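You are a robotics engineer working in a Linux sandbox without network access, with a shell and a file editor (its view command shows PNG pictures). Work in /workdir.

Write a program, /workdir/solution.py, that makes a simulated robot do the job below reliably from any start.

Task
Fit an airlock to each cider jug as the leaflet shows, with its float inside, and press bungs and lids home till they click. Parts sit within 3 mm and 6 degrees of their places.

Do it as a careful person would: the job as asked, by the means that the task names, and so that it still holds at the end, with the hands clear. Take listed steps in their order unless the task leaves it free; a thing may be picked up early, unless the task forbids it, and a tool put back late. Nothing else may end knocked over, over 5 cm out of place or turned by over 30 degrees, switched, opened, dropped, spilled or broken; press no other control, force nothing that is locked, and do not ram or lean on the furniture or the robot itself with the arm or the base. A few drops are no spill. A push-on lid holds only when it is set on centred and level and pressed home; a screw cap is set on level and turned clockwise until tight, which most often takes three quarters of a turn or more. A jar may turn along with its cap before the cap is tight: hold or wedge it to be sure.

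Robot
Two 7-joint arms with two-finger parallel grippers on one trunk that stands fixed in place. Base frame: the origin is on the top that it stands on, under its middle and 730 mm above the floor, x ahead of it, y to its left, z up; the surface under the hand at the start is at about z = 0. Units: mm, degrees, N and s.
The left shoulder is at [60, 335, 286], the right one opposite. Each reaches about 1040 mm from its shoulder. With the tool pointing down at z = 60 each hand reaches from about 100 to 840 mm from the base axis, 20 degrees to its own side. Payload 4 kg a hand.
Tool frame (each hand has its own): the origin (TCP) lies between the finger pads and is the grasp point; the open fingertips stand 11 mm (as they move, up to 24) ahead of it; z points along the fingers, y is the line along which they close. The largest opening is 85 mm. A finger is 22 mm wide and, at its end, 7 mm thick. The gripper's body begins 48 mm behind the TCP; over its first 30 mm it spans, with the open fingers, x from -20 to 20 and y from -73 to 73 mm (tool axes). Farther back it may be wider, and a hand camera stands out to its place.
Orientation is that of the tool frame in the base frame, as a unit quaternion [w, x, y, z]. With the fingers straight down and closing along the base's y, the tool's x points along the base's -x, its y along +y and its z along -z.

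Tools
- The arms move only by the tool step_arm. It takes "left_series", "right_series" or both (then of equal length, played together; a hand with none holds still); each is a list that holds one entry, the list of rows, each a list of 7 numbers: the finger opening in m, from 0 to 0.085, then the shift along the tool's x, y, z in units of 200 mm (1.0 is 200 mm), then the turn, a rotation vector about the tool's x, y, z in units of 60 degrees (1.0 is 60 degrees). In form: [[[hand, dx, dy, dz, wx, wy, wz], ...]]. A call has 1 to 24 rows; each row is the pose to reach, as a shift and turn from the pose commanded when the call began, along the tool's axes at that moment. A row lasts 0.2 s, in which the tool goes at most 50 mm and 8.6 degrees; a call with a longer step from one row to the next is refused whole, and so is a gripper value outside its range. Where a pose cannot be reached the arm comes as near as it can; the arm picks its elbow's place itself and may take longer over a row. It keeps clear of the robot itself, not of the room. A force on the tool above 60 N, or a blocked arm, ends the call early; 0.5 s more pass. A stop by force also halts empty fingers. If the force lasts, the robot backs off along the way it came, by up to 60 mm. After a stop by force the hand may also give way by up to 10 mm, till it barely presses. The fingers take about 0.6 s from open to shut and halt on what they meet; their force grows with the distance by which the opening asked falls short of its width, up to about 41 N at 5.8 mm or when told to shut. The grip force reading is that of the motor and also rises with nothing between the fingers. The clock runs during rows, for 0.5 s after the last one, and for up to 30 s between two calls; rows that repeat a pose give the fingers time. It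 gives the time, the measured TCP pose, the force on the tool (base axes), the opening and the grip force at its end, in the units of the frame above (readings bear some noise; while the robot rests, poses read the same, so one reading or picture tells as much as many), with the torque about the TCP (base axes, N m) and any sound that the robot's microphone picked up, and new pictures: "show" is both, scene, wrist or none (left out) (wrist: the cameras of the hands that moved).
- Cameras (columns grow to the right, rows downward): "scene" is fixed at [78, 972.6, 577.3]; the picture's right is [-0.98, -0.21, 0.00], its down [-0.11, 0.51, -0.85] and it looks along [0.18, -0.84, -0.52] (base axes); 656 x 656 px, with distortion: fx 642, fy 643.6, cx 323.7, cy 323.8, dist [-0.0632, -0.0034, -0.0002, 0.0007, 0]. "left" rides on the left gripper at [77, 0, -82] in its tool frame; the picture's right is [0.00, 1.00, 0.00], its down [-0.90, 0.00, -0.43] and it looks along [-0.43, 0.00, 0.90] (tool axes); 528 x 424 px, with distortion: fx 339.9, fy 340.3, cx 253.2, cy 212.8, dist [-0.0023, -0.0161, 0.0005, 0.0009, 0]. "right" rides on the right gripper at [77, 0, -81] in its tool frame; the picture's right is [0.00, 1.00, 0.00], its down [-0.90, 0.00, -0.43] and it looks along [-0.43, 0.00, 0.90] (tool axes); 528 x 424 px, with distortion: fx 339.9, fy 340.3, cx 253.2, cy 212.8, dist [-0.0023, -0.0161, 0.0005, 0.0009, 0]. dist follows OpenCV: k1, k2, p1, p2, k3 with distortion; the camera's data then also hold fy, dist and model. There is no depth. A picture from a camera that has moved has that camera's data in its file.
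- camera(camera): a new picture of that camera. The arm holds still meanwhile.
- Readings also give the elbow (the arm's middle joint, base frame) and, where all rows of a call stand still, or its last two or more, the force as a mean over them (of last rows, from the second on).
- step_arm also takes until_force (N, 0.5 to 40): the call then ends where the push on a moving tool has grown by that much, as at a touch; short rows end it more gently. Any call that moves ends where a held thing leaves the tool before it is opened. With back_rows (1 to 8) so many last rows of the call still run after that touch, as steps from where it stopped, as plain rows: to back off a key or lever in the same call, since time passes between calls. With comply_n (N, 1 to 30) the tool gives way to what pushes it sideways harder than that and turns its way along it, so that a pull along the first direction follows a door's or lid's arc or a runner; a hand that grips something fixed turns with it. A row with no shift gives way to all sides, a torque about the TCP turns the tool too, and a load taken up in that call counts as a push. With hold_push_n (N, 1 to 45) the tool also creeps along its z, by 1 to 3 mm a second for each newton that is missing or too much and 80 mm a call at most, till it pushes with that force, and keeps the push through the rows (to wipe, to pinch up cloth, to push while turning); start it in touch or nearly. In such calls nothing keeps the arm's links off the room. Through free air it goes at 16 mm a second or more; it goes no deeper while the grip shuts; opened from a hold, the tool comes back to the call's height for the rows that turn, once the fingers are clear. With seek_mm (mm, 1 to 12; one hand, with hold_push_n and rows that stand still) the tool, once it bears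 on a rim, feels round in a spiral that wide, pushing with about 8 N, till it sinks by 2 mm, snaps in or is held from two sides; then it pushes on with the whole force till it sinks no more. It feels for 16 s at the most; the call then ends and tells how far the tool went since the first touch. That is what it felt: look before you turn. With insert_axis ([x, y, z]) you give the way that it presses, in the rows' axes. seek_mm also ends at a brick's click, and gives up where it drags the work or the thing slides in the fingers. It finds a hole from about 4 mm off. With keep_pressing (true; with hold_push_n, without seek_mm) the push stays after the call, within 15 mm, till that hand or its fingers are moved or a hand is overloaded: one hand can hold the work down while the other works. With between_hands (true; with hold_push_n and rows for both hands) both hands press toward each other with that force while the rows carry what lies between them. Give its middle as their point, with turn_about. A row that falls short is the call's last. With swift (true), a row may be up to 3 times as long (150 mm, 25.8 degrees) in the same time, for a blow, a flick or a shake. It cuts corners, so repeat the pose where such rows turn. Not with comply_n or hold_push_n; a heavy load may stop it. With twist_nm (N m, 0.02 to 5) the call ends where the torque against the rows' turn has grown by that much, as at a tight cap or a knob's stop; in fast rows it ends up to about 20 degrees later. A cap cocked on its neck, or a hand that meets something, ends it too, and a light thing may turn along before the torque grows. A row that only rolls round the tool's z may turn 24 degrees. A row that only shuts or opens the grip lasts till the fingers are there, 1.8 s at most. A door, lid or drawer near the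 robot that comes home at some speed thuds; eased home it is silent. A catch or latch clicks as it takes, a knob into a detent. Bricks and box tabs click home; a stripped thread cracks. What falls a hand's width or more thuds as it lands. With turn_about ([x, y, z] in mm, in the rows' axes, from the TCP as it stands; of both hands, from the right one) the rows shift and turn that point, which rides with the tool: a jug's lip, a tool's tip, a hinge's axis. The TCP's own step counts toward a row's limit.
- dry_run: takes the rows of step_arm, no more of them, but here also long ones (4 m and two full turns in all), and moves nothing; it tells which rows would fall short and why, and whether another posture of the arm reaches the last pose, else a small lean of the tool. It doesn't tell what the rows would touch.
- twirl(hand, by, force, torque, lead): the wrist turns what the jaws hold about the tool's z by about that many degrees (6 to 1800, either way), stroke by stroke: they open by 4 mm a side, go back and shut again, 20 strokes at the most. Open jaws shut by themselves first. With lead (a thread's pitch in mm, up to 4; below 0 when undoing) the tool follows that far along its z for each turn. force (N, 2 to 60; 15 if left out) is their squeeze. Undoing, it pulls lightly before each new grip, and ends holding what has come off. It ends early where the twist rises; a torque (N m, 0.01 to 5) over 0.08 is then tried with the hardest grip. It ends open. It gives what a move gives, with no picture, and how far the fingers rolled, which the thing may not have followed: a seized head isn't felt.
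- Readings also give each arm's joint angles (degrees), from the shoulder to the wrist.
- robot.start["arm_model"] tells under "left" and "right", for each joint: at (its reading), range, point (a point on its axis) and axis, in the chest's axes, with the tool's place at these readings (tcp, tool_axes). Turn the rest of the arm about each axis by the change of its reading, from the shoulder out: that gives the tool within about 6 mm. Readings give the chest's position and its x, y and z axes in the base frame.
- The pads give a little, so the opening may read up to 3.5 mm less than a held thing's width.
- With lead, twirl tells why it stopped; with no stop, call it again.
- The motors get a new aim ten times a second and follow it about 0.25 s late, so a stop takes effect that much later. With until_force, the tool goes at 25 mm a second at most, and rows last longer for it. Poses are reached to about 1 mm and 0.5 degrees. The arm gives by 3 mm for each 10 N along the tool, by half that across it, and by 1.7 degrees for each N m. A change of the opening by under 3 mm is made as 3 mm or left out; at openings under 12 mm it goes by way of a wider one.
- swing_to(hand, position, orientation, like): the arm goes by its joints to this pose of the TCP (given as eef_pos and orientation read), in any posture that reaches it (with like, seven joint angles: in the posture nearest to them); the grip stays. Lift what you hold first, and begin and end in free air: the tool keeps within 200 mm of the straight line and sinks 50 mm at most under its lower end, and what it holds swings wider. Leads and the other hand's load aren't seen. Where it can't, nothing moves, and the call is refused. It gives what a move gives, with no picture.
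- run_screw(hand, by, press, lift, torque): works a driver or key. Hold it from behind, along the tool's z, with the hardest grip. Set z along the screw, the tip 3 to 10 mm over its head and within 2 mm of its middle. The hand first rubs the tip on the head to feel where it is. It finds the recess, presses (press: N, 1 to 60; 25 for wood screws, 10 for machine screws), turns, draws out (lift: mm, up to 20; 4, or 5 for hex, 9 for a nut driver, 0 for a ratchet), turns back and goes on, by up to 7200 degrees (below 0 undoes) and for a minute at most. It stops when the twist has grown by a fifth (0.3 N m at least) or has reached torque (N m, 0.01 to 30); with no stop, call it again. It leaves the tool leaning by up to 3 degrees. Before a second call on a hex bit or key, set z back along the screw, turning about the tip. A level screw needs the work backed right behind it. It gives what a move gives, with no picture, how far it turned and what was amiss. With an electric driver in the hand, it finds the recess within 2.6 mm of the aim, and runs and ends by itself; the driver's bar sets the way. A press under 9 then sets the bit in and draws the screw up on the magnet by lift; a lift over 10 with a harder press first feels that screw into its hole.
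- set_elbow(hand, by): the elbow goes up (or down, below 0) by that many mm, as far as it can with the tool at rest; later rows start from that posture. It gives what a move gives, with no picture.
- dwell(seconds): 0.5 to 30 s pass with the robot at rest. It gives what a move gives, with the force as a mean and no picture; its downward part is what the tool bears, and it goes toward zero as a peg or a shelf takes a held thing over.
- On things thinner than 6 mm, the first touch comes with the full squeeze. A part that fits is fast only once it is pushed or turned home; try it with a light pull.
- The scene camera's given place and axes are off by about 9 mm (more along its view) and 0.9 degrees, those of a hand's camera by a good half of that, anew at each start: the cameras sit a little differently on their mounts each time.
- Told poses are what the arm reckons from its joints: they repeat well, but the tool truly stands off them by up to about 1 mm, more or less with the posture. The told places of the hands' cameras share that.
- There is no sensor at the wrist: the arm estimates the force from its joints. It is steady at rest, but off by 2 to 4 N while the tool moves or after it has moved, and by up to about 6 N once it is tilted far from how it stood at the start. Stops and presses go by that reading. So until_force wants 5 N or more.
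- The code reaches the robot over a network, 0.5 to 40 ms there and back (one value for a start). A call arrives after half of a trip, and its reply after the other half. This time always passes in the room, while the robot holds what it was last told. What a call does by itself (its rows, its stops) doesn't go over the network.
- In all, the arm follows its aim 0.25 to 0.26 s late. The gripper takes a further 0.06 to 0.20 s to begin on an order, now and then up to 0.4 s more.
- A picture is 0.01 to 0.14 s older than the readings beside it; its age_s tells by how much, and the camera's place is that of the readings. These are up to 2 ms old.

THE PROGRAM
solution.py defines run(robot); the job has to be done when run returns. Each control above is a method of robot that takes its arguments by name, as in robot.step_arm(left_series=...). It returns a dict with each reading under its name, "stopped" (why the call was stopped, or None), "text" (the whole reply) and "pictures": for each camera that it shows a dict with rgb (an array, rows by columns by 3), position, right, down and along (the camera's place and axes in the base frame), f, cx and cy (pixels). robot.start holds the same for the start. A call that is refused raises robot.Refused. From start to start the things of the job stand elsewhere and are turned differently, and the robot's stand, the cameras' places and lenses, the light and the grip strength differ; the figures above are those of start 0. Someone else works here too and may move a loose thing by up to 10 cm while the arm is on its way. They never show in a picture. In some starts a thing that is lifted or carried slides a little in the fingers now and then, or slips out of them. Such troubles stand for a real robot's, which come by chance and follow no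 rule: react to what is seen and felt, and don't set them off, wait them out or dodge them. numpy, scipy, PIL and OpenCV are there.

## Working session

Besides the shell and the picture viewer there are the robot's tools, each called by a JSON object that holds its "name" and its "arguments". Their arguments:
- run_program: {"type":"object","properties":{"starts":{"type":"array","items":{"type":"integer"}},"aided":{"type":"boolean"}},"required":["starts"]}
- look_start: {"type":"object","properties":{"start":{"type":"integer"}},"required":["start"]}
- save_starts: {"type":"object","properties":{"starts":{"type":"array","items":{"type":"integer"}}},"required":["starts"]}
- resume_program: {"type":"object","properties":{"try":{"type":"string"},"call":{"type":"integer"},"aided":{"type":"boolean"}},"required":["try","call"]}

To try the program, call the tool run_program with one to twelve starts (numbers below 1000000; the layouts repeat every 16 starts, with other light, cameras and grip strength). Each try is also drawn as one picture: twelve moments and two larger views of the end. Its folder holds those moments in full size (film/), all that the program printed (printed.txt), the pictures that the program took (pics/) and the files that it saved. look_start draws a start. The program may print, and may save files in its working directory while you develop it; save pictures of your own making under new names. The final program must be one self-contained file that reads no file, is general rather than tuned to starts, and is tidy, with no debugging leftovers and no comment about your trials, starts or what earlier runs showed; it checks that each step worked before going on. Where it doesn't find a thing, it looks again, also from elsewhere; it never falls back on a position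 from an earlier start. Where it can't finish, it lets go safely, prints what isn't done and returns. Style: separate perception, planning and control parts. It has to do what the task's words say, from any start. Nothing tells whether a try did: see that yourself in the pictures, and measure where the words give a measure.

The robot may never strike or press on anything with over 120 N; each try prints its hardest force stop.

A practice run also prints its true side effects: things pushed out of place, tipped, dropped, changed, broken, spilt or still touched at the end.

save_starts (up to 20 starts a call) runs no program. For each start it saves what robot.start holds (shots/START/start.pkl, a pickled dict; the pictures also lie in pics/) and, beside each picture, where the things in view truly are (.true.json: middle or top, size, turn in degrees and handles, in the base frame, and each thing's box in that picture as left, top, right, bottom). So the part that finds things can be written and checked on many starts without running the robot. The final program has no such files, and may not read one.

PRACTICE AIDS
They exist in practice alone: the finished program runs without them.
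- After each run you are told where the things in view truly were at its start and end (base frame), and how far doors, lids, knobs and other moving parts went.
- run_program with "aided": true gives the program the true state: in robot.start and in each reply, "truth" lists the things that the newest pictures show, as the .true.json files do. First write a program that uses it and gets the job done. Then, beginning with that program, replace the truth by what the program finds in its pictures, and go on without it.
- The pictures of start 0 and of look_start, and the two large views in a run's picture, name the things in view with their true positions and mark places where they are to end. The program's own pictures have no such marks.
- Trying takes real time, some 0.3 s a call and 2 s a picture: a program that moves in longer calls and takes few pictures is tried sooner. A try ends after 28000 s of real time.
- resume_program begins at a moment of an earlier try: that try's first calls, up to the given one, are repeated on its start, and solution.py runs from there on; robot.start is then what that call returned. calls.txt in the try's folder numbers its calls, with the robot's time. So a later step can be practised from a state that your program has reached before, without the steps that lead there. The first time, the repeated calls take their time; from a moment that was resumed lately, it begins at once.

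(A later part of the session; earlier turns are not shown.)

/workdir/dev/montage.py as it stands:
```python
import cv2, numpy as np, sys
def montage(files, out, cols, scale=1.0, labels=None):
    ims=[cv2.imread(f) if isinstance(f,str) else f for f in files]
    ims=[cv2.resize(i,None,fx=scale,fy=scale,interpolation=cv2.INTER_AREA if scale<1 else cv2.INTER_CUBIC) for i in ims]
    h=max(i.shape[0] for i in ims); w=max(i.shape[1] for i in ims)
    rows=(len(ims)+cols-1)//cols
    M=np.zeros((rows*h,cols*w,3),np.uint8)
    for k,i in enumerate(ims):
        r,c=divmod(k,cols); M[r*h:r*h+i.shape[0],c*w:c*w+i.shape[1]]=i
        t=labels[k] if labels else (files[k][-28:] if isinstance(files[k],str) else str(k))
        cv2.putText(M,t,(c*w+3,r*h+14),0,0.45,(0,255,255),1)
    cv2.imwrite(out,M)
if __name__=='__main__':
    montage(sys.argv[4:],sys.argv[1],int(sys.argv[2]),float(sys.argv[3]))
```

```bash
cd /workdir && cat dev/src/50_control.py dev/src/60_task.py
```

```text
# ======================================================================================
# Control: one arm
# ======================================================================================

MOST_ROWS = 24
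ROW_TURN = 7.0
STIFFNESS = 3.3     # N for each mm that the tool is sent into something
HARDEST_PRESS = 52.0


class Setback(Exception):
    """A step that didn't work. Its place, if any, is where things may have changed."""

    def __init__(self, reason, place=None):
        super().__init__(reason)
        self.place = place


class Arm:
    def __init__(self, robot, side):
        self.robot, self.side = robot, side
        self.mount = CAMERA_MOUNT
        self.aim = WIDE_OPEN    # the opening asked for
        self.held = None        # a part, in the tool's frame
        self.clicks = 0
        self.read(robot.start)

    def read(self, reply):
        w, x, y, z = reply[f"{self.side}_orientation"]
        self.tool = Pose(vec(*reply[f"{self.side}_eef_pos"]),
                         Rotation.from_quat([x, y, z, w]).as_matrix())
        joints = vec(*reply[f"{self.side}_joint angles"])
        self.posture = replace(Posture.of(self.side, joints), tool=self.tool)
        self.force = vec(*reply[f"{self.side}_ft_force"])
        self.opening = min(reply[f"{self.side}_gripper_width"], WIDE_OPEN + 0.5)
        self.grip_force = reply[f"{self.side}_finger_force"]
        self.clicks += any(sound in str(reply.get("heard")) for sound in ("snap", "click"))
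        return reply

    @property
    def load(self):
        return self.held.solids if self.held else []

    @property
    def grasp(self):
        return Grasp(0.0, self.held.pose.inverse(), self.aim + HANDLING[self.held.model].squeeze)

    @property
    def solids(self):
        return self.posture.solids(self.opening) + [s.placed(self.tool) for s in self.load]

    def play(self, shift=ZERO, turn=ZERO, rows=1, **options):
        """One call: a shift and a turn, given in the base's axes, spread over so many rows."""
        whole = np.r_[shift @ self.tool.R / 200, turn @ self.tool.R / 60]
        series = [[float(v) for v in (self.aim / 1000, *whole * k / rows)] for k in range(1, rows + 1)]
        try:
            return self.read(self.robot.step_arm(**{f"{self.side}_series": [series]}, **options))
        except self.robot.Refused as refusal:
            raise Setback(f"a move was refused: {refusal}") from refusal

    def move(self, goal, pace=25.0, touch=None):
        """Go straight to a pose, by so many mm a row. True if a touch of this force ended it."""
        options = {"until_force": touch} if touch else {}
        while True:
            shift, turn = goal.p - self.tool.p, rotvec_of(goal.R @ self.tool.R.T)
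            rows = max(1, int(np.ceil(max(length(shift) / pace, length(turn) / ROW_TURN))))
            share = min(1.0, MOST_ROWS / rows)
            aim = self.tool.p + share * shift
            stopped = self.play(share * shift, share * turn, min(rows, MOST_ROWS), **options)["stopped"]
            if stopped and touch and "force" in stopped:
                return True
            if stopped or length(self.tool.p - aim) > 6:
                raise Setback(f"the {self.side} arm didn't get there: {stopped}", self.tool.p)
            if share == 1:
                return False

    def approach(self, goal, touch=9.0):
        """Go to a pose with care; the last bit takes out the error of the way there."""
        before = goal.shifted(7 * unit(self.tool.p - goal.p))
        return self.move(before, 5, touch) or self.move(goal, 2, touch)

    def swing(self, goal):
        """Go by the joints, in legs short enough that the arm keeps to the planned way."""
        start = self.posture
        legs = int(np.max(np.abs(goal.joints - start.joints) / vec(*[50] * 6, 130))) + 1
        for leg in range(1, legs + 1):
            posture = start.towards(goal, leg / legs) if leg < legs else goal
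            x, y, z, w = Rotation.from_matrix(posture.tool.R).as_quat().tolist()
            try:
                reply = self.read(self.robot.swing_to(
                    hand=self.side, position=posture.tool.p.tolist(), orientation=[w, x, y, z],
                    like=posture.joints.tolist()))
            except self.robot.Refused:
                self.move(posture.tool)
                continue
            if reply["stopped"]:
                raise Setback(f"the {self.side} arm was stopped: {reply['stopped']}", self.tool.p)

    def set_opening(self, opening):
        opening = float(np.clip(opening, 0, WIDE_OPEN))
        if abs(opening - self.aim) > 1:
            self.aim = opening
            self.play(rows=2)

    def take(self, shape, grasp):
        self.set_opening(grasp.width - HANDLING[shape].squeeze)
        self.held = Thing(shape, grasp.tool.inverse())

    def let_go(self):
        self.set_opening(self.grasp.width + RELEASE_GAP)
        self.held = None

    def look(self):
        picture = self.play(show="wrist")["pictures"][self.side]
        return View(picture, self.tool.p, self.opening, self.mount, self.load)

    def press(self, top):
        """Push down from this pose, harder and harder, until a click. True if there was one."""
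        clicks, rest = self.clicks, self.force[2]
        if not self.move(top.shifted(-4 * Z), 1.2, touch=6):
            raise Setback("there was nothing to press", top.p)
        for _ in range(12):
            missing = HARDEST_PRESS - (self.force[2] - rest)
            if self.clicks > clicks or missing < 3 or self.tool.p[2] < top.p[2] - 6:
                break
            if self.play(-min(2.2, missing / STIFFNESS) * Z, rows=3)["stopped"]:
                break
        self.play((HOVER + max(0.0, self.force[2] - rest) / STIFFNESS) * Z, rows=8)
        return self.clicks > clicks


# ======================================================================================
# Control: both arms at work
# ======================================================================================

class Worker:
    """The skills that the job is made of. Each checks its result, or raises a Setback."""

    def __init__(self, robot):
        self.arms = {side: Arm(robot, side) for side in SIDES}
        self.world = World()
        self.unpressed = []     # (shape, jug)
        self.bound_for = None   # the jug that the part in hand is for

    @property
    def holder(self):
        return next((arm for arm in self.arms.values() if arm.held), None)

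    def room(self, side, but=None):
        """An arm's room, once the other arm is out of the way (unless that holds something)."""
        other = self.arms[OTHER[side]]
        return self.room_among(self.arms[side], but, other.solids if other.held
                               else parked(other.side).solids(WIDE_OPEN))

    def room_among(self, arm, but, solids):
        unseen = [] if self.world.is_known else [UNSEEN]
        return Room(arm.posture, self.world.solids(but) + unseen + solids, arm.load)

    def go(self, arm, tool):
        other = self.arms[OTHER[arm.side]]
        if not other.held:
            self.park(other)
        self.travel(arm, tool)

    def park(self, arm):
        if length(arm.tool.p - parked(arm.side).tool.p) > 10:
            self.travel(arm, parked(arm.side).tool)

    def travel(self, arm, tool):
        """Straight there if that is near and clear; else up, over and down."""
        goal = Posture.reaching(arm.side, tool)
        for _ in range(3 if goal else 0):
            room = self.room_among(arm, None, self.arms[OTHER[arm.side]].solids)
            if (length(tool.p - arm.tool.p) < 130 and np.abs(goal.joints - arm.posture.joints).max() < 30
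                    and room.crowding([arm.tool, tool], arm.opening) < 0.4):
                arm.move(tool)
                return
            route = room.route(goal, arm.opening)
            if route:
                if route[0] is not arm.posture:
                    arm.move(route[0].tool)
                for posture in route[1:]:
                    arm.swing(posture)
                if route[-1] is not goal:
                    arm.move(tool)
                return
            arm.move(arm.tool.shifted(40 * (Z - arm.tool.z) / 2), touch=12)
        raise Setback(f"the {arm.side} arm has no way to {tool.p.round()}")

    def views_from(self, arm, postures):
        views = []
        for posture in postures:
            self.go(arm, posture.tool)
            views.append(arm.look())
        return views

    def survey(self):
        """Look over the whole table with both hands, and learn how their cameras sit."""
        everything = []
        for arm in reversed(self.arms.values()):
            views = self.views_from(arm, survey_postures(arm.side))
            arm.mount = calibrate(views)
            for view in views:
                view.mount = arm.mount
            everything += views
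        self.world.update(everything)

    def look_around(self, place, close=False):
        """Look at a place from several sides, and take in what is there now."""
        distance, tilts, half = (240, (25, 50), 110) if close else (380, (0, 20, 35), 240)
        place = vec(*place[:2], 20)
        arms = [self.holder] if self.holder else self.arms.values()
        plans = {arm: plan_looks_around(self.room(arm.side), place, distance, tilts, arm.opening)
                 for arm in arms}
        arm = max(plans, key=lambda arm: (len(plans[arm]), -length(arm.tool.p - place)))
        views = self.views_from(arm, plans[arm])
        if len(views) >= 2:
            self.world.update(views, place[0] + vec(-half, half), place[1] + vec(-half, half))
        for part in self.world.loose:
            part.inspected |= bool(close and length((part.middle - place)[:2]) < 40)
        return views

    def check_hold(self, arm, views):
        """Measure how the part lies in the fingers."""
        name = arm.held.model.name
        if arm.grip_force < 6:
            arm.let_go()
            raise Setback(f"the {name} isn't in the hand", arm.tool.p)
        seen = find_in_hand(arm.held, views)
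        if seen is None:
            self.set_down(arm)
            raise Setback(f"the {name} lay askew in the hand", arm.tool.p)
        arm.held = seen

    def grip(self, arm, part, grasp, pick, slack):
        """Go to a part, look once more at how it lies, and close the fingers on it."""
        arm.set_opening(pick.opening)
        self.go(arm, backed_off(pick.tool))
        seen = refit(part, [arm.look()], slack, self.room(arm.side, but=part).things)
        if seen is None:
            raise Setback(f"the {part.model.name} isn't where it was", part.middle)
        tool = pick.tool.turned(turn_onto(part.pose.z, seen.pose.z), part.middle)
        tool = tool.shifted(seen.middle - part.middle)
        if arm.approach(tool) and length(arm.tool.p - tool.p) > 2.5:
            arm.move(backed_off(tool), 10)
            raise Setback(f"the hand met something on its way to the {part.model.name}", part.middle)
        arm.take(part.model, grasp)

    def fetch(self, shape):
        plan = plan_errand(self.world, shape, self.room)
        if plan is None:
            raise Setback(f"no {shape.name} can be taken", self.world.loose_parts(shape)[0].middle)
        errand, pick = plan
        arm, part = self.arms[errand.side], errand.part
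        tilt = 0.0 if abs(part.pose.z[2]) > 0.999 else 1.5
        self.grip(arm, part, errand.grasp, pick, (2.5, 2.5, 0.3, tilt, tilt, 3))
        self.world.loose.remove(part)
        self.bound_for = errand.jug
        arm.move(lifted(arm.tool, part), 8)
        self.check_hold(arm, [arm.look()])

    def deliver(self, arm):
        """Set the held part in; where the grasp doesn't allow it, arrange for another one."""
        shape, room = arm.held.model, self.room(arm.side).carrying([])
        jugs = sorted(self.world.open_jugs(shape), key=lambda jug: jug != self.bound_for)
        for jug in jugs:
            place = plan_place(room, self.world.seated(shape, jug), arm.grasp)
            if place:
                self.set_in(arm, jug, place.tool)
                return
        taker, seat = self.arms[OTHER[arm.side]], self.world.seated(shape, jugs[0])
        offer = plan_offer(room.carrying(arm.load), arm.held, arm.opening,
                           self.room_among(taker, None, []), seat)
        if offer:
            self.hand_over(arm, offer.tool, taker, seat)
        else:
            self.set_down(arm)

    def hand_over(self, giver, offer, taker, seat):
        self.go(giver, offer)
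        self.check_hold(giver, [giver.look()])
        part = Thing(giver.held.model, giver.tool @ giver.held.pose)
        taking = plan_taking(self.room_among(taker, None, giver.posture.solids(giver.opening)),
                             part, seat)
        if taking is None:
            self.set_down(giver)
            return
        self.grip(taker, part, *taking, (2, 2, 2, 1.5, 1.5, 1.5))
        if taker.grip_force < 6:
            taker.let_go()
            taker.move(backed_off(taker.tool), 10)
            raise Setback("the other hand didn't get hold of the part")
        giver.let_go()
        giver.move(backed_off(giver.tool), 8)
        self.check_hold(taker, [taker.look()])

    def set_down(self, arm):
        """Lay the held part on a free spot of the table."""
        spot = plan_set_down(self.room(arm.side), arm.opening)
        if spot is None:
            raise Setback("there is no free spot on the table")
        self.go(arm, backed_off(spot.tool))
        arm.approach(spot.tool)
        part = Thing(arm.held.model, arm.tool @ arm.held.pose)
        arm.let_go()
        arm.move(backed_off(arm.tool), 10)
        self.world.loose.append(part)

    def close_looks(self, arm, hover, point, count):
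        tools = plan_close_looks(self.room(arm.side), hover, point, arm.opening)[:count]
        views = []
        for tool in tools or [hover]:
            if views:
                arm.move(tool)
            else:
                self.go(arm, tool)
            views.append(arm.look())
        return views

    def set_in(self, arm, jug, release):
        shape = arm.held.model
        handling, nominal = HANDLING[shape], self.world.seated(shape, jug).pose.p
        mouth = vec(*nominal[:2], handling.mouth_z)
        views = self.close_looks(arm, hover_over(release, shape, arm.grasp), mouth, 2)
        self.check_hold(arm, views)
        seat = self.world.find_seat(shape, jug, views)
        if seat is None:
            raise Setback("the jug isn't where it was", nominal)
        clicks = arm.clicks
        self.lower(arm, release, seat)
        arm.let_go()
        arm.move(arm.tool.shifted(BACK_OFF * Z), 8)
        top = seat + shape.height * Z
        if not self.world.find_seated(shape, jug, self.close_looks(arm, arm.tool, top, 1)):
            raise Setback(f"the {shape.name} isn't in its seat", nominal)
        self.note_fitted(shape, jug, clicked=arm.clicks > clicks)

    def note_fitted(self, shape, jug, clicked=False):
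        self.world.fitted.append((shape, jug))
        if HANDLING[shape].loose and not clicked:
            self.unpressed.append((shape, jug))

    def lower(self, arm, release, seat):
        """Bring the held part down into its seat, trying to the sides where it lands on a rim."""
        shape = arm.held.model
        handling = HANDLING[shape]
        upright = turn_onto((release @ arm.held.pose).z, Z) @ release.R
        home = Pose(seat - upright @ arm.held.pose.p, upright)
        mouth = handling.mouth_z - SEAT_Z[shape]
        deepest = release_height(shape, arm.grasp) - SEAT_Z[shape]
        aim = deepest - 1.5 * (deepest <= handling.loose)
        arm.move(home.shifted((mouth + HOVER) * Z))
        for offset in search_pattern(handling.play):
            if arm.approach(home.shifted(offset + (mouth + 3) * Z)):
                break
            arm.move(home.shifted(offset + aim * Z), 0.6 if shape is LID else 1.5, touch=6)
            height = arm.tool.p[2] - home.p[2]
            if deepest + 2 < height < mouth - 4 and shape is not FLOAT:
                arm.move(home.shifted(offset + aim * Z), 1.5, touch=16)
                height = arm.tool.p[2] - home.p[2]
            if height < deepest + 2.5:
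                return
            arm.move(home.shifted(offset + (mouth + 10) * Z), 5)
        arm.move(home.shifted((mouth + HOVER) * Z), 8)
        raise Setback(f"the {shape.name} didn't go in")

    def press_home(self, shape, jug):
        seat = self.world.seated(shape, jug)
        press = min((plan_press(self.room(side), seat) for side in SIDES), key=cost_of)
        if press is None:
            raise Setback(f"no hand can press the {shape.name}")
        arm = self.arms[press.posture.side]
        arm.set_opening(0)
        self.go(arm, press.tool.shifted(HOVER * Z))
        arm.move(press.tool.shifted(6 * Z), 5, touch=9)
        if not arm.press(press.tool):
            raise Setback(f"the {shape.name} didn't click", seat.pose.p)
        self.unpressed.remove((shape, jug))
# ======================================================================================
# The task
# ======================================================================================

SEARCH_SPOTS = [vec(x, y, 0) for y in range(-500, 751, 250) for x in (200, 450)]
MOST_STEPS = 30
MOST_SETBACKS = 10


def search(worker, is_found, near):
    """Look over the table spot by spot, the nearest first, till what is missing is found."""
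    for spot in sorted(SEARCH_SPOTS, key=lambda spot: length((spot - near)[:2])):
        if is_found():
            break
        worker.look_around(spot)
    return is_found()


def advance(worker, shape, last_seen):
    """Take the next step towards giving each jug a part of this shape. False if there is none."""
    world = worker.world
    unclear = [part for part in world.loose_parts(shape)
               if part.pose.z[2] < 0.98 and not part.inspected]
    if worker.holder:
        worker.deliver(worker.holder)
    elif worker.unpressed:
        worker.press_home(*worker.unpressed[0])
    elif unclear:
        worker.look_around(unclear[0].middle, close=True)
    elif world.loose_parts(shape):
        worker.fetch(shape)
    else:
        return search(worker, lambda: bool(world.loose_parts(shape)), last_seen)
    return True


def recover(worker, shape, place):
    """After a setback: find out what the hands hold, and what is now at its place."""
    world = worker.world
    for arm in worker.arms.values():
        arm.play()
        if arm.held and arm.grip_force < 6:
            arm.let_go()
    if place is not None:
        views = worker.look_around(place)
        for jug in world.open_jugs(shape):
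            if views and world.find_seated(shape, jug, views):
                worker.note_fitted(shape, jug)


def fit_all(worker, shape):
    """One step of the leaflet: a part of this shape for each jug. True if that was done."""
    world, trouble, setbacks = worker.world, None, 0
    last_seen = world.props["carrier"].pose.p
    for _ in range(MOST_STEPS):
        if not world.open_jugs(shape) and not worker.unpressed:
            return True
        try:
            if trouble:
                place, trouble = trouble.place, None
                recover(worker, shape, place)
            elif not advance(worker, shape, last_seen):
                print(f"No further {shape.name} was found.")
                return False
        except Setback as setback:
            print(f"Setback: {setback}.")
            trouble, setbacks = setback, setbacks + 1
            last_seen = last_seen if setback.place is None else setback.place
            if setbacks > MOST_SETBACKS:
                return False
    return False


def stand_clear(worker):
    """Lay down what a hand still holds, and take both arms out of the way."""
    for arm in sorted(worker.arms.values(), key=lambda arm: arm.held is None):
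        try:
            if arm.held:
                worker.set_down(arm)
            worker.park(arm)
        except Setback as setback:
            print(f"The {arm.side} arm stays where it is: {setback}.")


def report(worker):
    missing = [f"{len(worker.world.open_jugs(shape))} x {shape.name}" for shape in ORDER
               if worker.world.open_jugs(shape)]
    missing += [f"the click of a {shape.name}" for shape, _ in worker.unpressed]
    print(f"Not done: {', '.join(missing)}." if missing else "All three airlocks are fitted.")


def run(robot):
    worker = Worker(robot)
    world = worker.world
    try:
        worker.survey()
        if search(worker, lambda: world.is_known, vec(350, 200, 0)):
            for shape in ORDER:
                if not fit_all(worker, shape):
                    break
    except Setback as setback:
        print(f"Setback: {setback}.")
    stand_clear(worker)
    report(worker)
```

```bash
cd /workdir && cat dev/src/30_scene.py dev/src/90_dev.py dev/t19.py dev/load.py
```

```text
# ======================================================================================
# Perception: finding the props and the parts
# ======================================================================================

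TABLE_X, TABLE_Y = (20, 760), (-740, 900)
LEVEL = (4, 4, 1.5, 0, 0, 2)


def best_fit(model, poses, views, slack, reach, **how):
    """The best supported of the fits that begin at these poses, or None without any."""
    fits = [fit(model, pose, views, slack, reach=reach, **how) for pose in poses]
    things = [Thing(model, pose, support(model, pose, views, how.get("screens", ())))
              for pose in fits]
    return max(things, key=lambda thing: thing.score, default=None)


def find_carrier(plan):
    poses = plan.search(CARRIER.curves, PLANK_Z, np.arange(0, 180, 2.0), 3, shrink=3)
    return best_fit(CARRIER, poses, plan.views, LEVEL, 5)


def find_leaflet(views, others):
    """The leaflet's print gives many points on its leaning face; its outline does the rest."""
    points = textured_points(views)
    points = points[(points[:, 2] > 20) & (points[:, 2] < 270) & (clearance(points, others) > 25)]
    feet = []
    for yaw in np.arange(0, 360, 1.0):
        face = rotation(yaw * Z) @ rotation(LEAFLET_SLOPE * X)
        depths = points @ face[:, 2]
        close = np.abs(depths - depths[::3, None]) < 3
        feet += [(row.sum(), face, points[row]) for row in close[np.argsort(-close.sum(1))[:1]]]
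    count, face, on_face = max(feet, key=lambda foot: foot[0], default=(0, None, None))
    if count < 12:
        return None
    middle = np.median(on_face, axis=0)
    middle += face[:, 2] * np.median((on_face - middle) @ face[:, 2])
    frame = Pose(middle - face[:, 1] * middle[2] / face[2, 1], face)
    poses = [frame @ Pose(x * X) for x in range(-200, 201, 2)]
    ranked = sorted(poses, key=lambda pose: -support(LEAFLET, pose, views))
    return best_fit(LEAFLET, ranked[:3], views, (4, 4, 0, 0, 0, 1), 4)


def find_props(plan):
    """The carrier, the two boards, the leaflet and the bench, as far as they are seen."""
    views = plan.views
    block = RACK.curves[RACK.curves.points[:, 2] == RACK_Z]
    rack = best_fit(RACK, plan.search(block, RACK_Z, np.arange(0, 360, 4.0), 3, shrink=2),
                    views, LEVEL, 5)
    boards = [pose for pose in plan.search(BOARD.curves, BOARD_Z, np.arange(0, 180, 3.0), 12, 3)
              if rack is None or length(pose.p - rack.pose.p) > 150]
    found = [find_carrier(plan), rack, best_fit(BOARD, boards[:3], views, LEVEL, 5),
             best_fit(BENCH, plan.search(BENCH.curves, BENCH_Z, [0], 2, shrink=2), views,
                      (4, 4, 1, 0, 0, 0), 5)]
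    props = [thing for thing in found if thing and thing.score > 0.35]
    leaflet = find_leaflet(views, solids_of(props))
    return {thing.model.name: replace(thing, pose=thing.pose.shifted(-thing.pose.p[2] * Z))
            for thing in (*props, leaflet) if thing}


def chroma(lab):
    return np.hypot(lab[..., 1], lab[..., 2])


def hue(lab):
    return np.degrees(np.arctan2(lab[..., 2], lab[..., 1]))


def is_red(lab):
    return (chroma(lab) > 38) & (hue(lab) > 20) & (hue(lab) < 47)


def is_orange(lab):
    return (chroma(lab) > 42) & (hue(lab) > 46) & (hue(lab) < 72)


def is_pale(lab):
    return (chroma(lab) < 19) & (lab[..., 0] > 25)


COLOURS = {BUNG: is_orange, BODY: is_pale, FLOAT: is_pale, LID: is_red}
LEAST_SUPPORT = {BUNG: 0.42, BODY: 0.22, FLOAT: 0.3, LID: 0.42}


def colour_share(part, views, screens=()):
    """The share of the part's face that has its colour in the views."""
    core = part.solids[0]
    points = replace(core, half=0.6 * core.half).skin(6)
    hits = [np.zeros(10)]
    for view in views:
        seen = view.shows(points, screens)
        if seen.any():
            hits.append(COLOURS[part.model](view.sample(view.project(points[None, seen]))[0]))
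    return float(np.concatenate(hits).mean())


def overlaps(part, solids):
    """Whether the wide end of a part would take up the same room as any of these solids."""
    core = part.solids[0]
    points = np.vstack([replace(core, half=share * core.half).skin(5) for share in (1, 0.5, 0.1)])
    return clearance(points, solids).min() < -3.5


def guesses(shape, plan, solids):
    """Rough poses that are worth a fit, in groups: one group for each spot of the plan."""
    groups = []
    if shape in (BUNG, LID):
        tilts = {BUNG: ((63, 20), (90, 20)), LID: ((25, 60), (155, 90), (90, 20))}[shape]
        axes = [Z, -Z] + [leaning(tilt, yaw) for tilt, step in tilts for yaw in range(0, 360, step)]
        for place in plan.blobs(COLOURS[shape], shape.height / 2 + 8, shape.radius):
            place[2] = floor_height(place, solids)
            if place[2] < RACK_Z + 5 and clearance(place + 25 * Z, solids) > 5:
                groups.append([shape.resting(place, axis) for axis in axes])
        return groups[:8]
    top = ring(shape.radius - 0.5, 0, spacing=1.5)
    stands = [(0, Z), (BOARD_Z, Z)]
    if shape is BODY:
        stands += [(RACKED_BODY_Z, Z), (0, -Z), (BOARD_Z, -Z)]
    for floor, axis in stands:
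        level = floor + 2 * shape.solids[0].half[2] if axis[2] < 0 else floor + shape.height
        groups += [[shape.resting(pose.p + floor * Z, axis)]
                   for pose in plan.search(top, level - 0.5, [0], 6 if axis[2] > 0 else 2)]
    lying = shape.resting(np.zeros(3), X)
    outline = shape.seen_from(lying.inner(2000 * Z))
    outline = Curves(lying.outer(outline.points), outline.tangents @ lying.R.T, outline.look)
    yaws = np.arange(0, 360 if shape is BODY else 180, 7.5)
    for floor in (0, BOARD_Z):
        groups += [[pose.shifted(floor * Z) @ lying]
                   for pose in plan.search(outline, floor + shape.radius, yaws, 10)]
    return [group for group in groups if not overlaps(Thing(shape, group[0]), solids)]


def nearest_views(point, views, screens, count):
    showing = [view for view in views if view.shows(point, screens)]
    return sorted(showing, key=lambda view: length(view.camera.p - point))[:count]


def settle(shape, poses, views, screens):
    """Fit a part to the views from the likeliest of these poses; None if it isn't there."""
    views = nearest_views(poses[0].outer(shape.middle), views, screens, 5)
    if len(views) < 2 or colour_share(Thing(shape, poses[0]), views, screens) < 0.3:
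        return None
    how = dict(pivot=shape.middle, screens=screens)
    if len(poses) > 3:
        rough = [best_fit(shape, [pose], views[:2], (3, 3, 1, 3, 3, 6), 3, **how) for pose in poses]
        poses = [thing.pose for thing in sorted(rough, key=lambda thing: -thing.score)[:3]]
    part = best_fit(shape, poses, views, (3, 3, 2, 2, 2, 5), 3, **how)
    if part.score < LEAST_SUPPORT[shape] or colour_share(part, views, screens) < 0.5:
        return None
    return part


def closed_top(part, views, screens):
    """Above 0 if a float's top is its closed end, below 0 if not; near 0 if the views can't tell.

    The hollow end is much darker than the wall beside it.
    """
    votes = []
    for sign, centre in ((1, part.pose.outer(FLOAT.height * Z)), (-1, part.pose.p)):
        for view in views:
            sight = unit(view.camera.p - centre)
            facing = sign * part.pose.z @ sight
            face = centre + 4 * unit(sight - part.pose.z * (sight @ part.pose.z))
            if facing > 0.25 and view.shows(face, screens):
                wall = np.vstack([part.middle, part.pose.outer(ring(9.8, 0).points) + centre - part.pose.p])
                lightness = view.sample(view.project(np.vstack([face, wall]))[None])[0, :, 0]
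                ratio = lightness[0] / np.percentile(lightness[1:], 90)
                votes.append(sign * facing * np.clip((ratio - 0.6) / 0.2, -1, 1))
    return float(np.sum(votes))


def upside_down(part):
    return Thing(part.model, part.pose.turned(rotation(180 * part.pose.R[:, 0]), part.middle),
                 part.score)


def at_rest(part, solids):
    """The part without the small tilt and the small gap to its floor that a fit leaves."""
    pose = part.pose
    for axis in (Z, -Z, unit(pose.z * vec(1, 1, 0))):
        if angle_between(pose.z, axis) < 4.5:
            pose = pose.turned(turn_onto(pose.z, axis), part.middle)
    floor = floor_height(part.middle, solids)
    floors = vec(0, floor, RACKED_BODY_Z if abs(floor - RACK_Z) < 1 else floor)
    gap = min(part.model.lowest(pose) - floors, key=abs)
    return replace(part, pose=pose.shifted(-gap * Z) if abs(gap) < 4 else pose)


def find_parts(shape, plan, solids, known=()):
    """The loose parts of this shape that the plan shows among solids, best seen first."""
    groups = [[part.pose] for part in known] + guesses(shape, plan, solids)
    fits = [settle(shape, poses, plan.views, solids) for poses in groups]
    parts = []
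    for part in sorted(filter(None, fits), key=lambda part: -part.score):
        if not overlaps(part, solids + solids_of(parts)):
            if shape is FLOAT and closed_top(part, plan.views, solids) < 0:
                part = upside_down(part)
            parts.append(at_rest(part, solids))
    return parts
# ---------------- dev tail (never in the final file) ----------------
import pickle as _pk, time as _tm, traceback as _tb
np.set_printoptions(precision=1, suppress=True, linewidth=220)
_NAMES={'bung':'bored bung','body':'airlock body','float':'airlock float','lid':'airlock lid','carrier':'cider carrier'}
_S=dict(t=0,truth=[],calls=0,views=[],events=[],cpu=0)
def _log(*a): print('[%5.1f #%d v%d]'%(_S['t'],_S['calls'],len(_S['views'])-1),*a,flush=True)
def _true(name,p,axis=None):
    T=[t for t in _S['truth'] if t['name']==_NAMES[name]]
    if not T: return ''
    t=min(T,key=lambda t:length(p-vec(*t['centre']))); d=p-vec(*t['centre'])
    return 'err %s tilt %s'%(d,t['tilt']) if length(d)<25 else 'true? %s t%s'%(t['centre'],t['tilt'])
def _desc(t): return 'None' if t is None else '%s %s t%.1f s%.2f %s'%(t.model.name,t.middle,angle_between(t.pose.z,Z),t.score,_true(t.model.name,t.middle))
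def _wrap(owner,name,after=None,before=None):
    g=globals(); f=g[name] if owner is None else getattr(owner,name)
    def w(*a,**k):
        if before: before(*a,**k)
        r=f(*a,**k)
        if after: after(r,*a,**k)
        return r
    if owner is None: g[name]=w
    else: setattr(owner,name,w)
def _read(r,arm,reply):
    _S['t']=reply['time']; _S['calls']+=reply is not arm.robot.start; _S['arm']=arm
    if reply.get('truth') and reply.get('pictures'): _S['truth']=reply['truth']
    if reply.get('pictures') and reply is not arm.robot.start: _S['pic']=reply['pictures'].get(arm.side)
    if reply.get('heard'): _log('   heard',reply['heard'],'f',arm.force)
    if reply.get('stopped'): _log('   stopped',reply['stopped'][:(52 if 'as much as was asked' in reply['stopped'] else 400)],arm.tool.p,'f',arm.force,'w',arm.opening,arm.grip_force)
_wrap(Arm,'read',_read)
def _look(v,arm):
    pic=dict(_S['pic']); pic['rgb']=cv2.imencode('.png',np.asarray(pic['rgb']))[1].tobytes()
    v.n=len(_S['views'])
    _S['views'].append(dict(pic=pic,p=arm.tool.p,w=arm.opening,side=arm.side,truth=_S['truth'],t=_S['t'],held=arm.held and (arm.held.model.name,arm.held.pose.p,arm.held.pose.R)))
_wrap(Arm,'look',_look)
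def _swing(r,arm,goal):
    if np.abs(arm.posture.joints-goal.joints).max()>6: _log('   POSTURE',goal.joints,arm.posture.joints)
_wrap(Arm,'swing',_swing)
def _pack(t): return t and (t.model.name,t.pose.p,t.pose.R,t.score)
def _state(w): return dict(props=[_pack(t) for t in w.props.values()],loose=[_pack(t) for t in w.loose],fitted=[(s.name,j) for s,j in w.fitted])
def _ev(kind,views,**k): _S['events'].append(dict(kind=kind,views=[v.n for v in views],world=_state(_S['worker'].world),**k))
def _upd(r,w,views,*a):
    _log('update props',{n:(t.pose.p[:2].round().tolist(),round(t.score,2)) for n,t in w.props.items()})
    print('     ',' | '.join('%s %s t%d %.2f'%(t.model.name,t.middle.round().astype(int),angle_between(t.pose.z,Z),t.score) for t in w.loose))
_wrap(World,'update',_upd,lambda w,views,*a:_ev('update',views,xy=a))
_refit0=refit
def refit(part,views,slack,screens,limit=5.0):
    r=_refit0(part,views,slack,screens,limit)
    seen=r or best_fit(part.model,[part.pose],views,slack,6,pivot=part.model.middle,screens=screens)
    _log('   refit','' if r else 'FAIL',_desc(seen),'moved',seen.middle-part.middle,'col %.2f'%colour_share(seen,views,screens))
    _ev('refit',views,part=_pack(part),slack=slack,seen=_pack(seen),ok=bool(r)); return r
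def _inhand(r,held,views):
    if r is None: _log('   inhand FAIL')
    else:
        tool=views[-1].tool; t=Thing(r.model,tool@r.pose)
        _log('   inhand s%.2f'%r.score,'d',r.middle-held.middle,'turn %.1f'%angle_between(r.pose.z,held.pose.z),'tilt %.1f'%angle_between(t.pose.z,Z),_true(r.model.name,t.middle),'w',views[-1].opening,_S['arm'].grip_force)
    _ev('inhand',views,part=_pack(held),seen=_pack(r))
_wrap(None,'find_in_hand',_inhand)
_wrap(World,'find_seat',lambda r,w,sh,jug,views:_log('   seat',r,'vs nominal',r is not None and r-w.seated(sh,jug).pose.p))
def _errand(r,*a):
    if r: e,p=r; _log('ERRAND',e.part.model.name,e.part.middle,'t%d'%angle_between(e.part.pose.z,Z),e.side,'jug',e.jug,'cost %.2f lean %d tilt %d open+%d'%(e.cost,round(e.grasp.lean),angle_between(p.tool.z,-Z),p.opening-e.grasp.width),p.posture.joints.round())
_wrap(None,'plan_errand',_errand)
for _n in ('hand_over','set_down'): _wrap(Worker,_n,None,lambda *a,_n=_n:_log(_n.upper()))
_wrap(Worker,'look_around',None,lambda w,place,close=False:_log('LOOK AROUND',place,close))
_wrap(Worker,'lower',lambda r,w,arm,release,seat:_log('   lowered: foot',(arm.tool@arm.held.pose).p-seat,'f',arm.force,arm.posture.joints.round()))
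_wrap(Arm,'press',lambda r,arm,top:_log('   pressed',arm.side,r,'top',top.p))
_run0=run
_W0=Worker.__init__
def _init(self,robot): _W0(self,robot); _S['worker']=self
Worker.__init__=_init
def run(robot):
    try: _run0(robot)
    except Exception: _tb.print_exc(); print(_tb.format_exc())
    finally:
        w=_S['worker']; _log('END cpu %.0f'%_tm.process_time())
        _pk.dump(dict(views=_S['views'],events=_S['events'],mounts={s:(a.mount.p,a.mount.R) for s,a in w.arms.items()}),open('log.pkl','wb'))
exec(open('/workdir/dev/load.py').read())
MODELS={m.name:m for m in (BUNG,BODY,FLOAT,LID,CARRIER,RACK,BOARD,BENCH,LEAFLET)}
def mkworld(f):
    w=World()
    for n,p,R,s in pickle.load(open(f.replace('log.pkl','things.pkl'),'rb')):
        t=Thing(MODELS[n],Pose(p,R),s)
        if isinstance(t.model,Prop): t.pose=t.pose.shifted(-p[2]*Z); w.props[n]=t
        else: w.loose.append(t)
    rack=w.props['rack']
    for i,t in enumerate(w.loose):
        if t.model is FLOAT and abs(t.pose.z[2])<.3 and t.pose.z@(t.middle-rack.pose.p)<0: w.loose[i]=upside_down(t)
    return w
if __name__=='__main__':
  for s in SIDES:
    P=parked(s); Q=Posture.of(s,P.joints); print(P.joints,length(Q.tool.p-P.tool.p),np.abs(Q.tool.R-P.tool.R).max(),length(P.elbow-Q.elbow))
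    print([None if p is None else round(p.strain,2) for p in survey_postures(s)])
  for f in [SETS[int(a)] for a in sys.argv[1:]] or SETS:
    w=mkworld(f); print(f[-15:-8]); now={s:parked(s) for s in SIDES}
    def room_for(side,part): return Room(now[side],w.solids(part)+parked(OTHER[side]).solids(85))
    for p in w.loose:
        p.pose=at_rest(p,solids_of(w.props.values())).pose
    for sh in ORDER:
        for k in range(5):
            if not w.open_jugs(sh): break
            t0=time.time(); e=plan_errand(w,sh,room_for); t1=time.time()
            if e is None: print('   NO PLAN',sh.name,[(p.middle.round(),angle_between(p.pose.z,Z)) for p in w.loose_parts(sh)]); break
            e,pick=e; side=e.side; now[OTHER[side]]=parked(OTHER[side])
            r1=room_for(side,None).route(Posture.reaching(side,backed_off(pick.tool)),pick.opening)
            w.loose.remove(e.part); now[side]=Posture.reaching(side,lifted(pick.tool,e.part))
            lean=angle_between(e.grasp.tool.z,-Z)*np.sign(e.grasp.tool.R[2,0]+1e-6)
            s='  %-5s t%3d %-5s jug%4d cost %.2f (g %.2f p %.2f) lean %4d tilt %2d open+%d  %.1fs'%(sh.name,angle_between(e.part.pose.z,Z),side,e.jug,e.cost,e.grasp.cost,pick.cost,round(lean),angle_between(pick.tool.z,-Z),pick.opening-e.grasp.width,t1-t0)
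            s+=' r1 %s'%(r1 and [int(p.tool.p[2]) for p in r1])
            seat=w.seated(sh,e.jug); grasp=e.grasp; held=Thing(sh,grasp.tool.inverse())
            if e.cost>5:
                rm=room_for(side,None).carrying(held.solids); t0=time.time()
                off=plan_offer(rm,held,grasp.width,Room(now[OTHER[side]],w.solids()),seat)
                s+=' OFFER %s %.1fs'%(off and (round(off.cost,2),off.posture.joints.round()),time.time()-t0)
                if off:
                    side=OTHER[side]; grasp,pk=plan_taking(Room(now[side],w.solids()+off.posture.solids(grasp.width)),Thing(sh,off.tool@held.pose),seat); now[side]=pk.posture; held=Thing(sh,grasp.tool.inverse()); s+=' take %.2f %s'%(pk.cost,pk.posture.joints.round())
                else:
                    d=plan_set_down(rm,grasp.width); t=Thing(sh,d.tool@held.pose); t.pose=t.pose.shifted(-2*Z); w.loose.append(t); now[side]=Posture.reaching(side,backed_off(d.tool)); print(s,'SET DOWN',t.middle,t.pose.z,d.cost); continue
            pl=plan_place(room_for(side,None),seat,grasp)
            if pl:
                fz=release_height(sh,grasp); hv=hover_over(pl.tool,sh,grasp); rm=room_for(side,None).carrying(held.solids); t0=time.time()
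                L=plan_close_looks(rm,hv,vec(*seat.pose.p[:2],HANDLING[sh].mouth_z),grasp.width)
                r2=rm.route(Posture.reaching(side,L[0]),grasp.width) if L else None
                s+=' | place %.2f drop %.0f looks %s r2 %s %.1fs'%(pl.cost,fz-SEAT_Z[sh],[tuple(int(round(v)) for v in hv.inner(l.p)) for l in L],r2 and [int(p.tool.p[2]) for p in r2],time.time()-t0)
                now[side]=Posture.reaching(side,hv)
            w.fitted.append((sh,e.jug))
            if sh in (BUNG,LID):
                pr=min([plan_press(room_for(x,None),seat) for x in SIDES],key=cost_of); s+=' press %s'%(pr and (pr.posture.side,round(pr.cost,2)),)
            print(s,flush=True)
import glob,pickle,sys,time
for _f in sorted(glob.glob('/workdir/dev/src/[0-8]*.py')): exec(compile(open(_f).read(),_f,'exec'))
sys.path.insert(0,'/workdir/dev')
from montage import montage
np.set_printoptions(precision=2,suppress=True,linewidth=200)
SETS=sorted(glob.glob('/workdir/runs/00[78]*/log.pkl'),key=lambda f:f.split('start')[1])
def mkview(l,mount=CAMERA_MOUNT):
    v=View(l['pic'],l['p'],l['w'],mount); v.side=l.get('side'); v.tag=l['tag']; return v
def overlay(view,items,centre,half=70,S=4,gamma=1,screens=()):
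    u=view.project(np.asarray(centre,float)); x0,y0=int(u[0])-half,int(u[1])-half
    M=np.array([[S,0,-S*x0+S/2-.5],[0,S,-S*y0+S/2-.5]],float)
    im=cv2.warpAffine(view.rgb[...,::-1],M,(2*half*S,2*half*S),flags=cv2.INTER_CUBIC)
    if gamma!=1: im=(255*(im/255.)**gamma).astype('u1')
    for model,pose in items:
        c=visible_curves(model,pose,view,screens)
        for p,k in zip(view.project(c.points),c.look):
            q=M@[*p,1]; cv2.circle(im,(int(q[0]*16),int(q[1]*16)),18,{0:(0,255,0),1:(255,0,255),-1:(255,255,0)}[int(k)],-1,cv2.LINE_AA,4)
    return im
import os
def loadset(f):
    D=pickle.load(open(f,'rb')); cf=f.replace('log.pkl','mount.pkl')
    if not os.path.exists(cf):
        M={s:calibrate([mkview(l) for l in D['log'] if l['side']==s and l['tag']=='survey']) for s in ('left','right')}
        pickle.dump({s:(m.p,m.R) for s,m in M.items()},open(cf,'wb'))
    M={s:Pose(*x) for s,x in pickle.load(open(cf,'rb')).items()}
    return [mkview(l,M[l['side']]) for l in D['log']],D['truth']
NAMES={'bung':'bored bung','body':'airlock body','float':'airlock float','lid':'airlock lid'}
def composite(V,pose,w,h,res,how='median'):
    ims=[]
    xs=(np.arange(int(w/res))+.5)*res-w/2; ys=(np.arange(int(h/res))+.5)*res-h/2
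    P=pose.outer(np.stack([*np.meshgrid(xs,-ys),np.zeros((len(ys),len(xs)))],-1))
    for v in V:
        ok=v.shows(P); 
        if ok.mean()<.02: continue
        u=v.project(P).astype('f4'); im=cv2.remap(v.rgb,u[...,0],u[...,1],cv2.INTER_CUBIC).astype('f4'); im[~ok]=np.nan; ims.append(im)
    import warnings; warnings.simplefilter('ignore')
    im=np.nan_to_num((np.nanmedian if how=='median' else np.nanmean)(ims,0)).astype('u1')[...,::-1].copy()
    return im
def ticks(im,w,h,res,step=10):
    for x in np.arange(-np.floor(w/2/step)*step,w/2,step):
        u=int((x+w/2)/res); L=3 if x%50 else 8; cv2.line(im,(u,im.shape[0]//2-L),(u,im.shape[0]//2+L),(0,255,0),1)
    for y in np.arange(-np.floor(h/2/step)*step,h/2,step):
        v=int((y+h/2)/res); L=3 if y%50 else 8; cv2.line(im,(im.shape[1]//2-L,v),(im.shape[1]//2+L,v),(0,255,0),1)
    return im
def tpose(T,name,z=0):
    t=[t for t in T if t['name']==name][0]; return Pose(vec(*t['centre'][:2],z),rotation(t['yaw']*Z))
```

{"name": "run_program", "arguments": {"starts": [26], "aided": true}}

```text
start 26: the program ran to its end; ended at 827 s after 417 calls; force stops 0; side effects: none; picture: runs/010_start26/film.png
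truly, at the start (base frame, mm): cider carrier middle [294.0, 229.0, 76.0], turned -92.0 degrees; airlock body middle [431.0, 624.0, 45.0], turned 138.0 degrees; airlock float middle [260.0, 580.0, 27.0], turned -90.0 degrees; airlock body middle [340.0, 525.0, 58.0], turned -90.0 degrees; airlock float middle [234.0, 425.0, 18.0], turned -76.0 degrees; airlock body middle [438.0, 537.0, 45.0], turned -141.0 degrees; airlock float middle [260.0, 470.0, 27.0], turned -90.0 degrees; bored bung middle [260.0, 10.0, 23.0], turned -90.0 degrees; airlock lid middle [355.0, 10.0, 15.0], turned -90.0 degrees; bored bung middle [295.0, -45.0, 23.0], turned -90.0 degrees; airlock lid middle [418.0, -85.0, 15.0], turned 22.0 degrees; bored bung middle [228.0, -105.0, 23.0], turned 52.0 degrees; airlock lid middle [374.0, -177.0, 6.0], turned 81.0 degrees; bung board middle [320.0, -45.0, 5.0], turned -90.0 degrees; airlock leaflet middle [540.0, 277.0, 133.0], turned -89.0 degrees; airlock board middle [320.0, 525.0, 23.0], turned -90.0 degrees
truly, at the end (base frame, mm): cider carrier middle [294.0, 229.0, 76.0], turned -92.0 degrees; airlock body middle [431.0, 624.0, 45.0], turned 138.0 degrees; airlock float middle [260.0, 580.0, 27.0], turned -90.0 degrees; airlock body middle [340.0, 525.0, 58.0], turned -90.0 degrees; airlock float middle [234.0, 425.0, 18.0], turned -76.0 degrees; airlock body middle [438.0, 537.0, 45.0], turned -141.0 degrees; airlock float middle [260.0, 470.0, 27.0], turned -90.0 degrees; bored bung middle [260.0, 10.0, 23.0], turned -90.0 degrees; airlock lid middle [355.0, 10.0, 15.0], turned -90.0 degrees; bored bung middle [270.0, -290.0, 14.0], turned -82.0 degrees; airlock lid middle [418.0, -85.0, 15.0], turned 22.0 degrees; bored bung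 middle [294.0, 229.0, 152.0], turned -18.0 degrees; airlock lid middle [374.0, -177.0, 6.0], turned 81.0 degrees; airlock board middle [320.0, 525.0, 23.0], turned -90.0 degrees
ng lay askew in the hand.
[717.2 #354 v81] LOOK AROUND [359.5 759.9 111.8] False
[735.1 #365 v85] update props {'carrier': ([294.0, 229.0], 0.72), 'rack': ([320.0, 525.0], 0.63), 'board': ([320.0, -45.0], 0.73), 'bench': ([498.0, 600.0], 0.63), 'leaflet': ([442.0, 275.0], 0.75)}
      bung [360 760  14] t0 0.79 | bung [ 270 -290   14] t0 0.78 | bung [260  10  22] t0 0.78 | body [438 537  45] t0 0.75 | body [340 525  58] t0 0.65 | body [432 624  45] t0 0.59 | float [234 425  18] t0 0.68 | float [260 579  27] t0 0.57 | float [260 470  27] t0 0.56 | lid [355  10  15] t0 0.84 | lid [418 -85  15] t0 0.83 | lid [ 374 -177    6] t0 0.79
[735.1 #365 v85]    refit FAIL bung [289.9 129.6 151.5] t0.0 s0.00 true? [260.0, 10.0, 23.0] t0 moved [0. 0. 0.] col 0.00
[735.1 #365 v85]    refit FAIL bung [294.  229.5 151.5] t0.0 s0.00 true? [260.0, 10.0, 23.0] t0 moved [0. 0. 0.] col 0.00
[735.1 #365 v85]    refit FAIL bung [298.1 329.4 151.5] t0.0 s0.00 true? [260.0, 10.0, 23.0] t0 moved [0. 0. 0.] col 0.00
[735.1 #365 v85] ERRAND bung [360.4 760.3  13.5] t0 left jug 0 cost 0.15 lean 0 tilt 0 open+18 [-55.  47.   0.  89.  -0.  44. 145.]
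[746.8 #369 v86]    refit  bung [359.9 760.8  13.5] t0.0 s0.71 err [-0.1  0.8 -0.5] tilt 0 moved [-0.5  0.5 -0. ] col 0.79
[756.0 #374 v87]    inhand s0.47 d [-1.5 -0.   2.5] turn 0.1 tilt 0.5 err [ 0.2  2.1 -1.3] tilt 0 w 35.6 16.6
[765.2 #380 v89]    inhand s0.48 d [ 0.6 -0.1 -0.7] turn 0.2 tilt 0.1 err [ 1.6  0.8 -0.8] tilt 0 w 35.6 16.5
[765.2 #380 v89]    seat [294.  229.7 137.5] vs nominal [-0.   0.2 -0.5]
[772.7 #384 v89]    lowered: foot [0.8 0.  0.1] f [ 0.3 -2.1  3.1] [ 18.   4.  -5. 130.   1.  46. 144.]
[778.2 #388 v90]    refit  bung [293.7 229.9 153.2] t0.2 s0.66 err [-0.3 -0.1  0.2] tilt 0 moved [-0.3  0.4  1.7] col 0.80
[784.5 #392 v90]    stopped stopped in row 8 (left hand): the force on the tool  [295.  229.1 190.3] f [-0.6 -0.5  0.2] w 0.0 31.1
[789.0 #396 v90]    heard snap f [-3.8 -0.3 17.8]
[791.1 #397 v90]    pressed left True top [294.  229.5 189.4]
[791.1 #397 v90] ERRAND bung [ 269.7 -290.2   13.5] t0 left jug 100 cost 0.12 lean 0 tilt 0 open+18 [ 71.  62.   0.  54.   0.  64. 109.]
[799.4 #402 v91]    refit  bung [ 269.9 -290.2   13.5] t0.0 s0.73 err [ 0.9 -0.2 -0.5] tilt 0 moved [ 0.2 -0.   0. ] col 0.80
[808.5 #407 v92]    inhand s0.43 d [-4.1  0.1  4.4] turn 3.3 tilt 3.4 err [ 3.9  0.3 -4.3] tilt 0 w 35.3 17.8
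[808.5 #407 v92] SET_DOWN
Not done: 2 x bung, 3 x body, 3 x float, 3 x lid.
[827.0 #417 v92] END cpu 112
```

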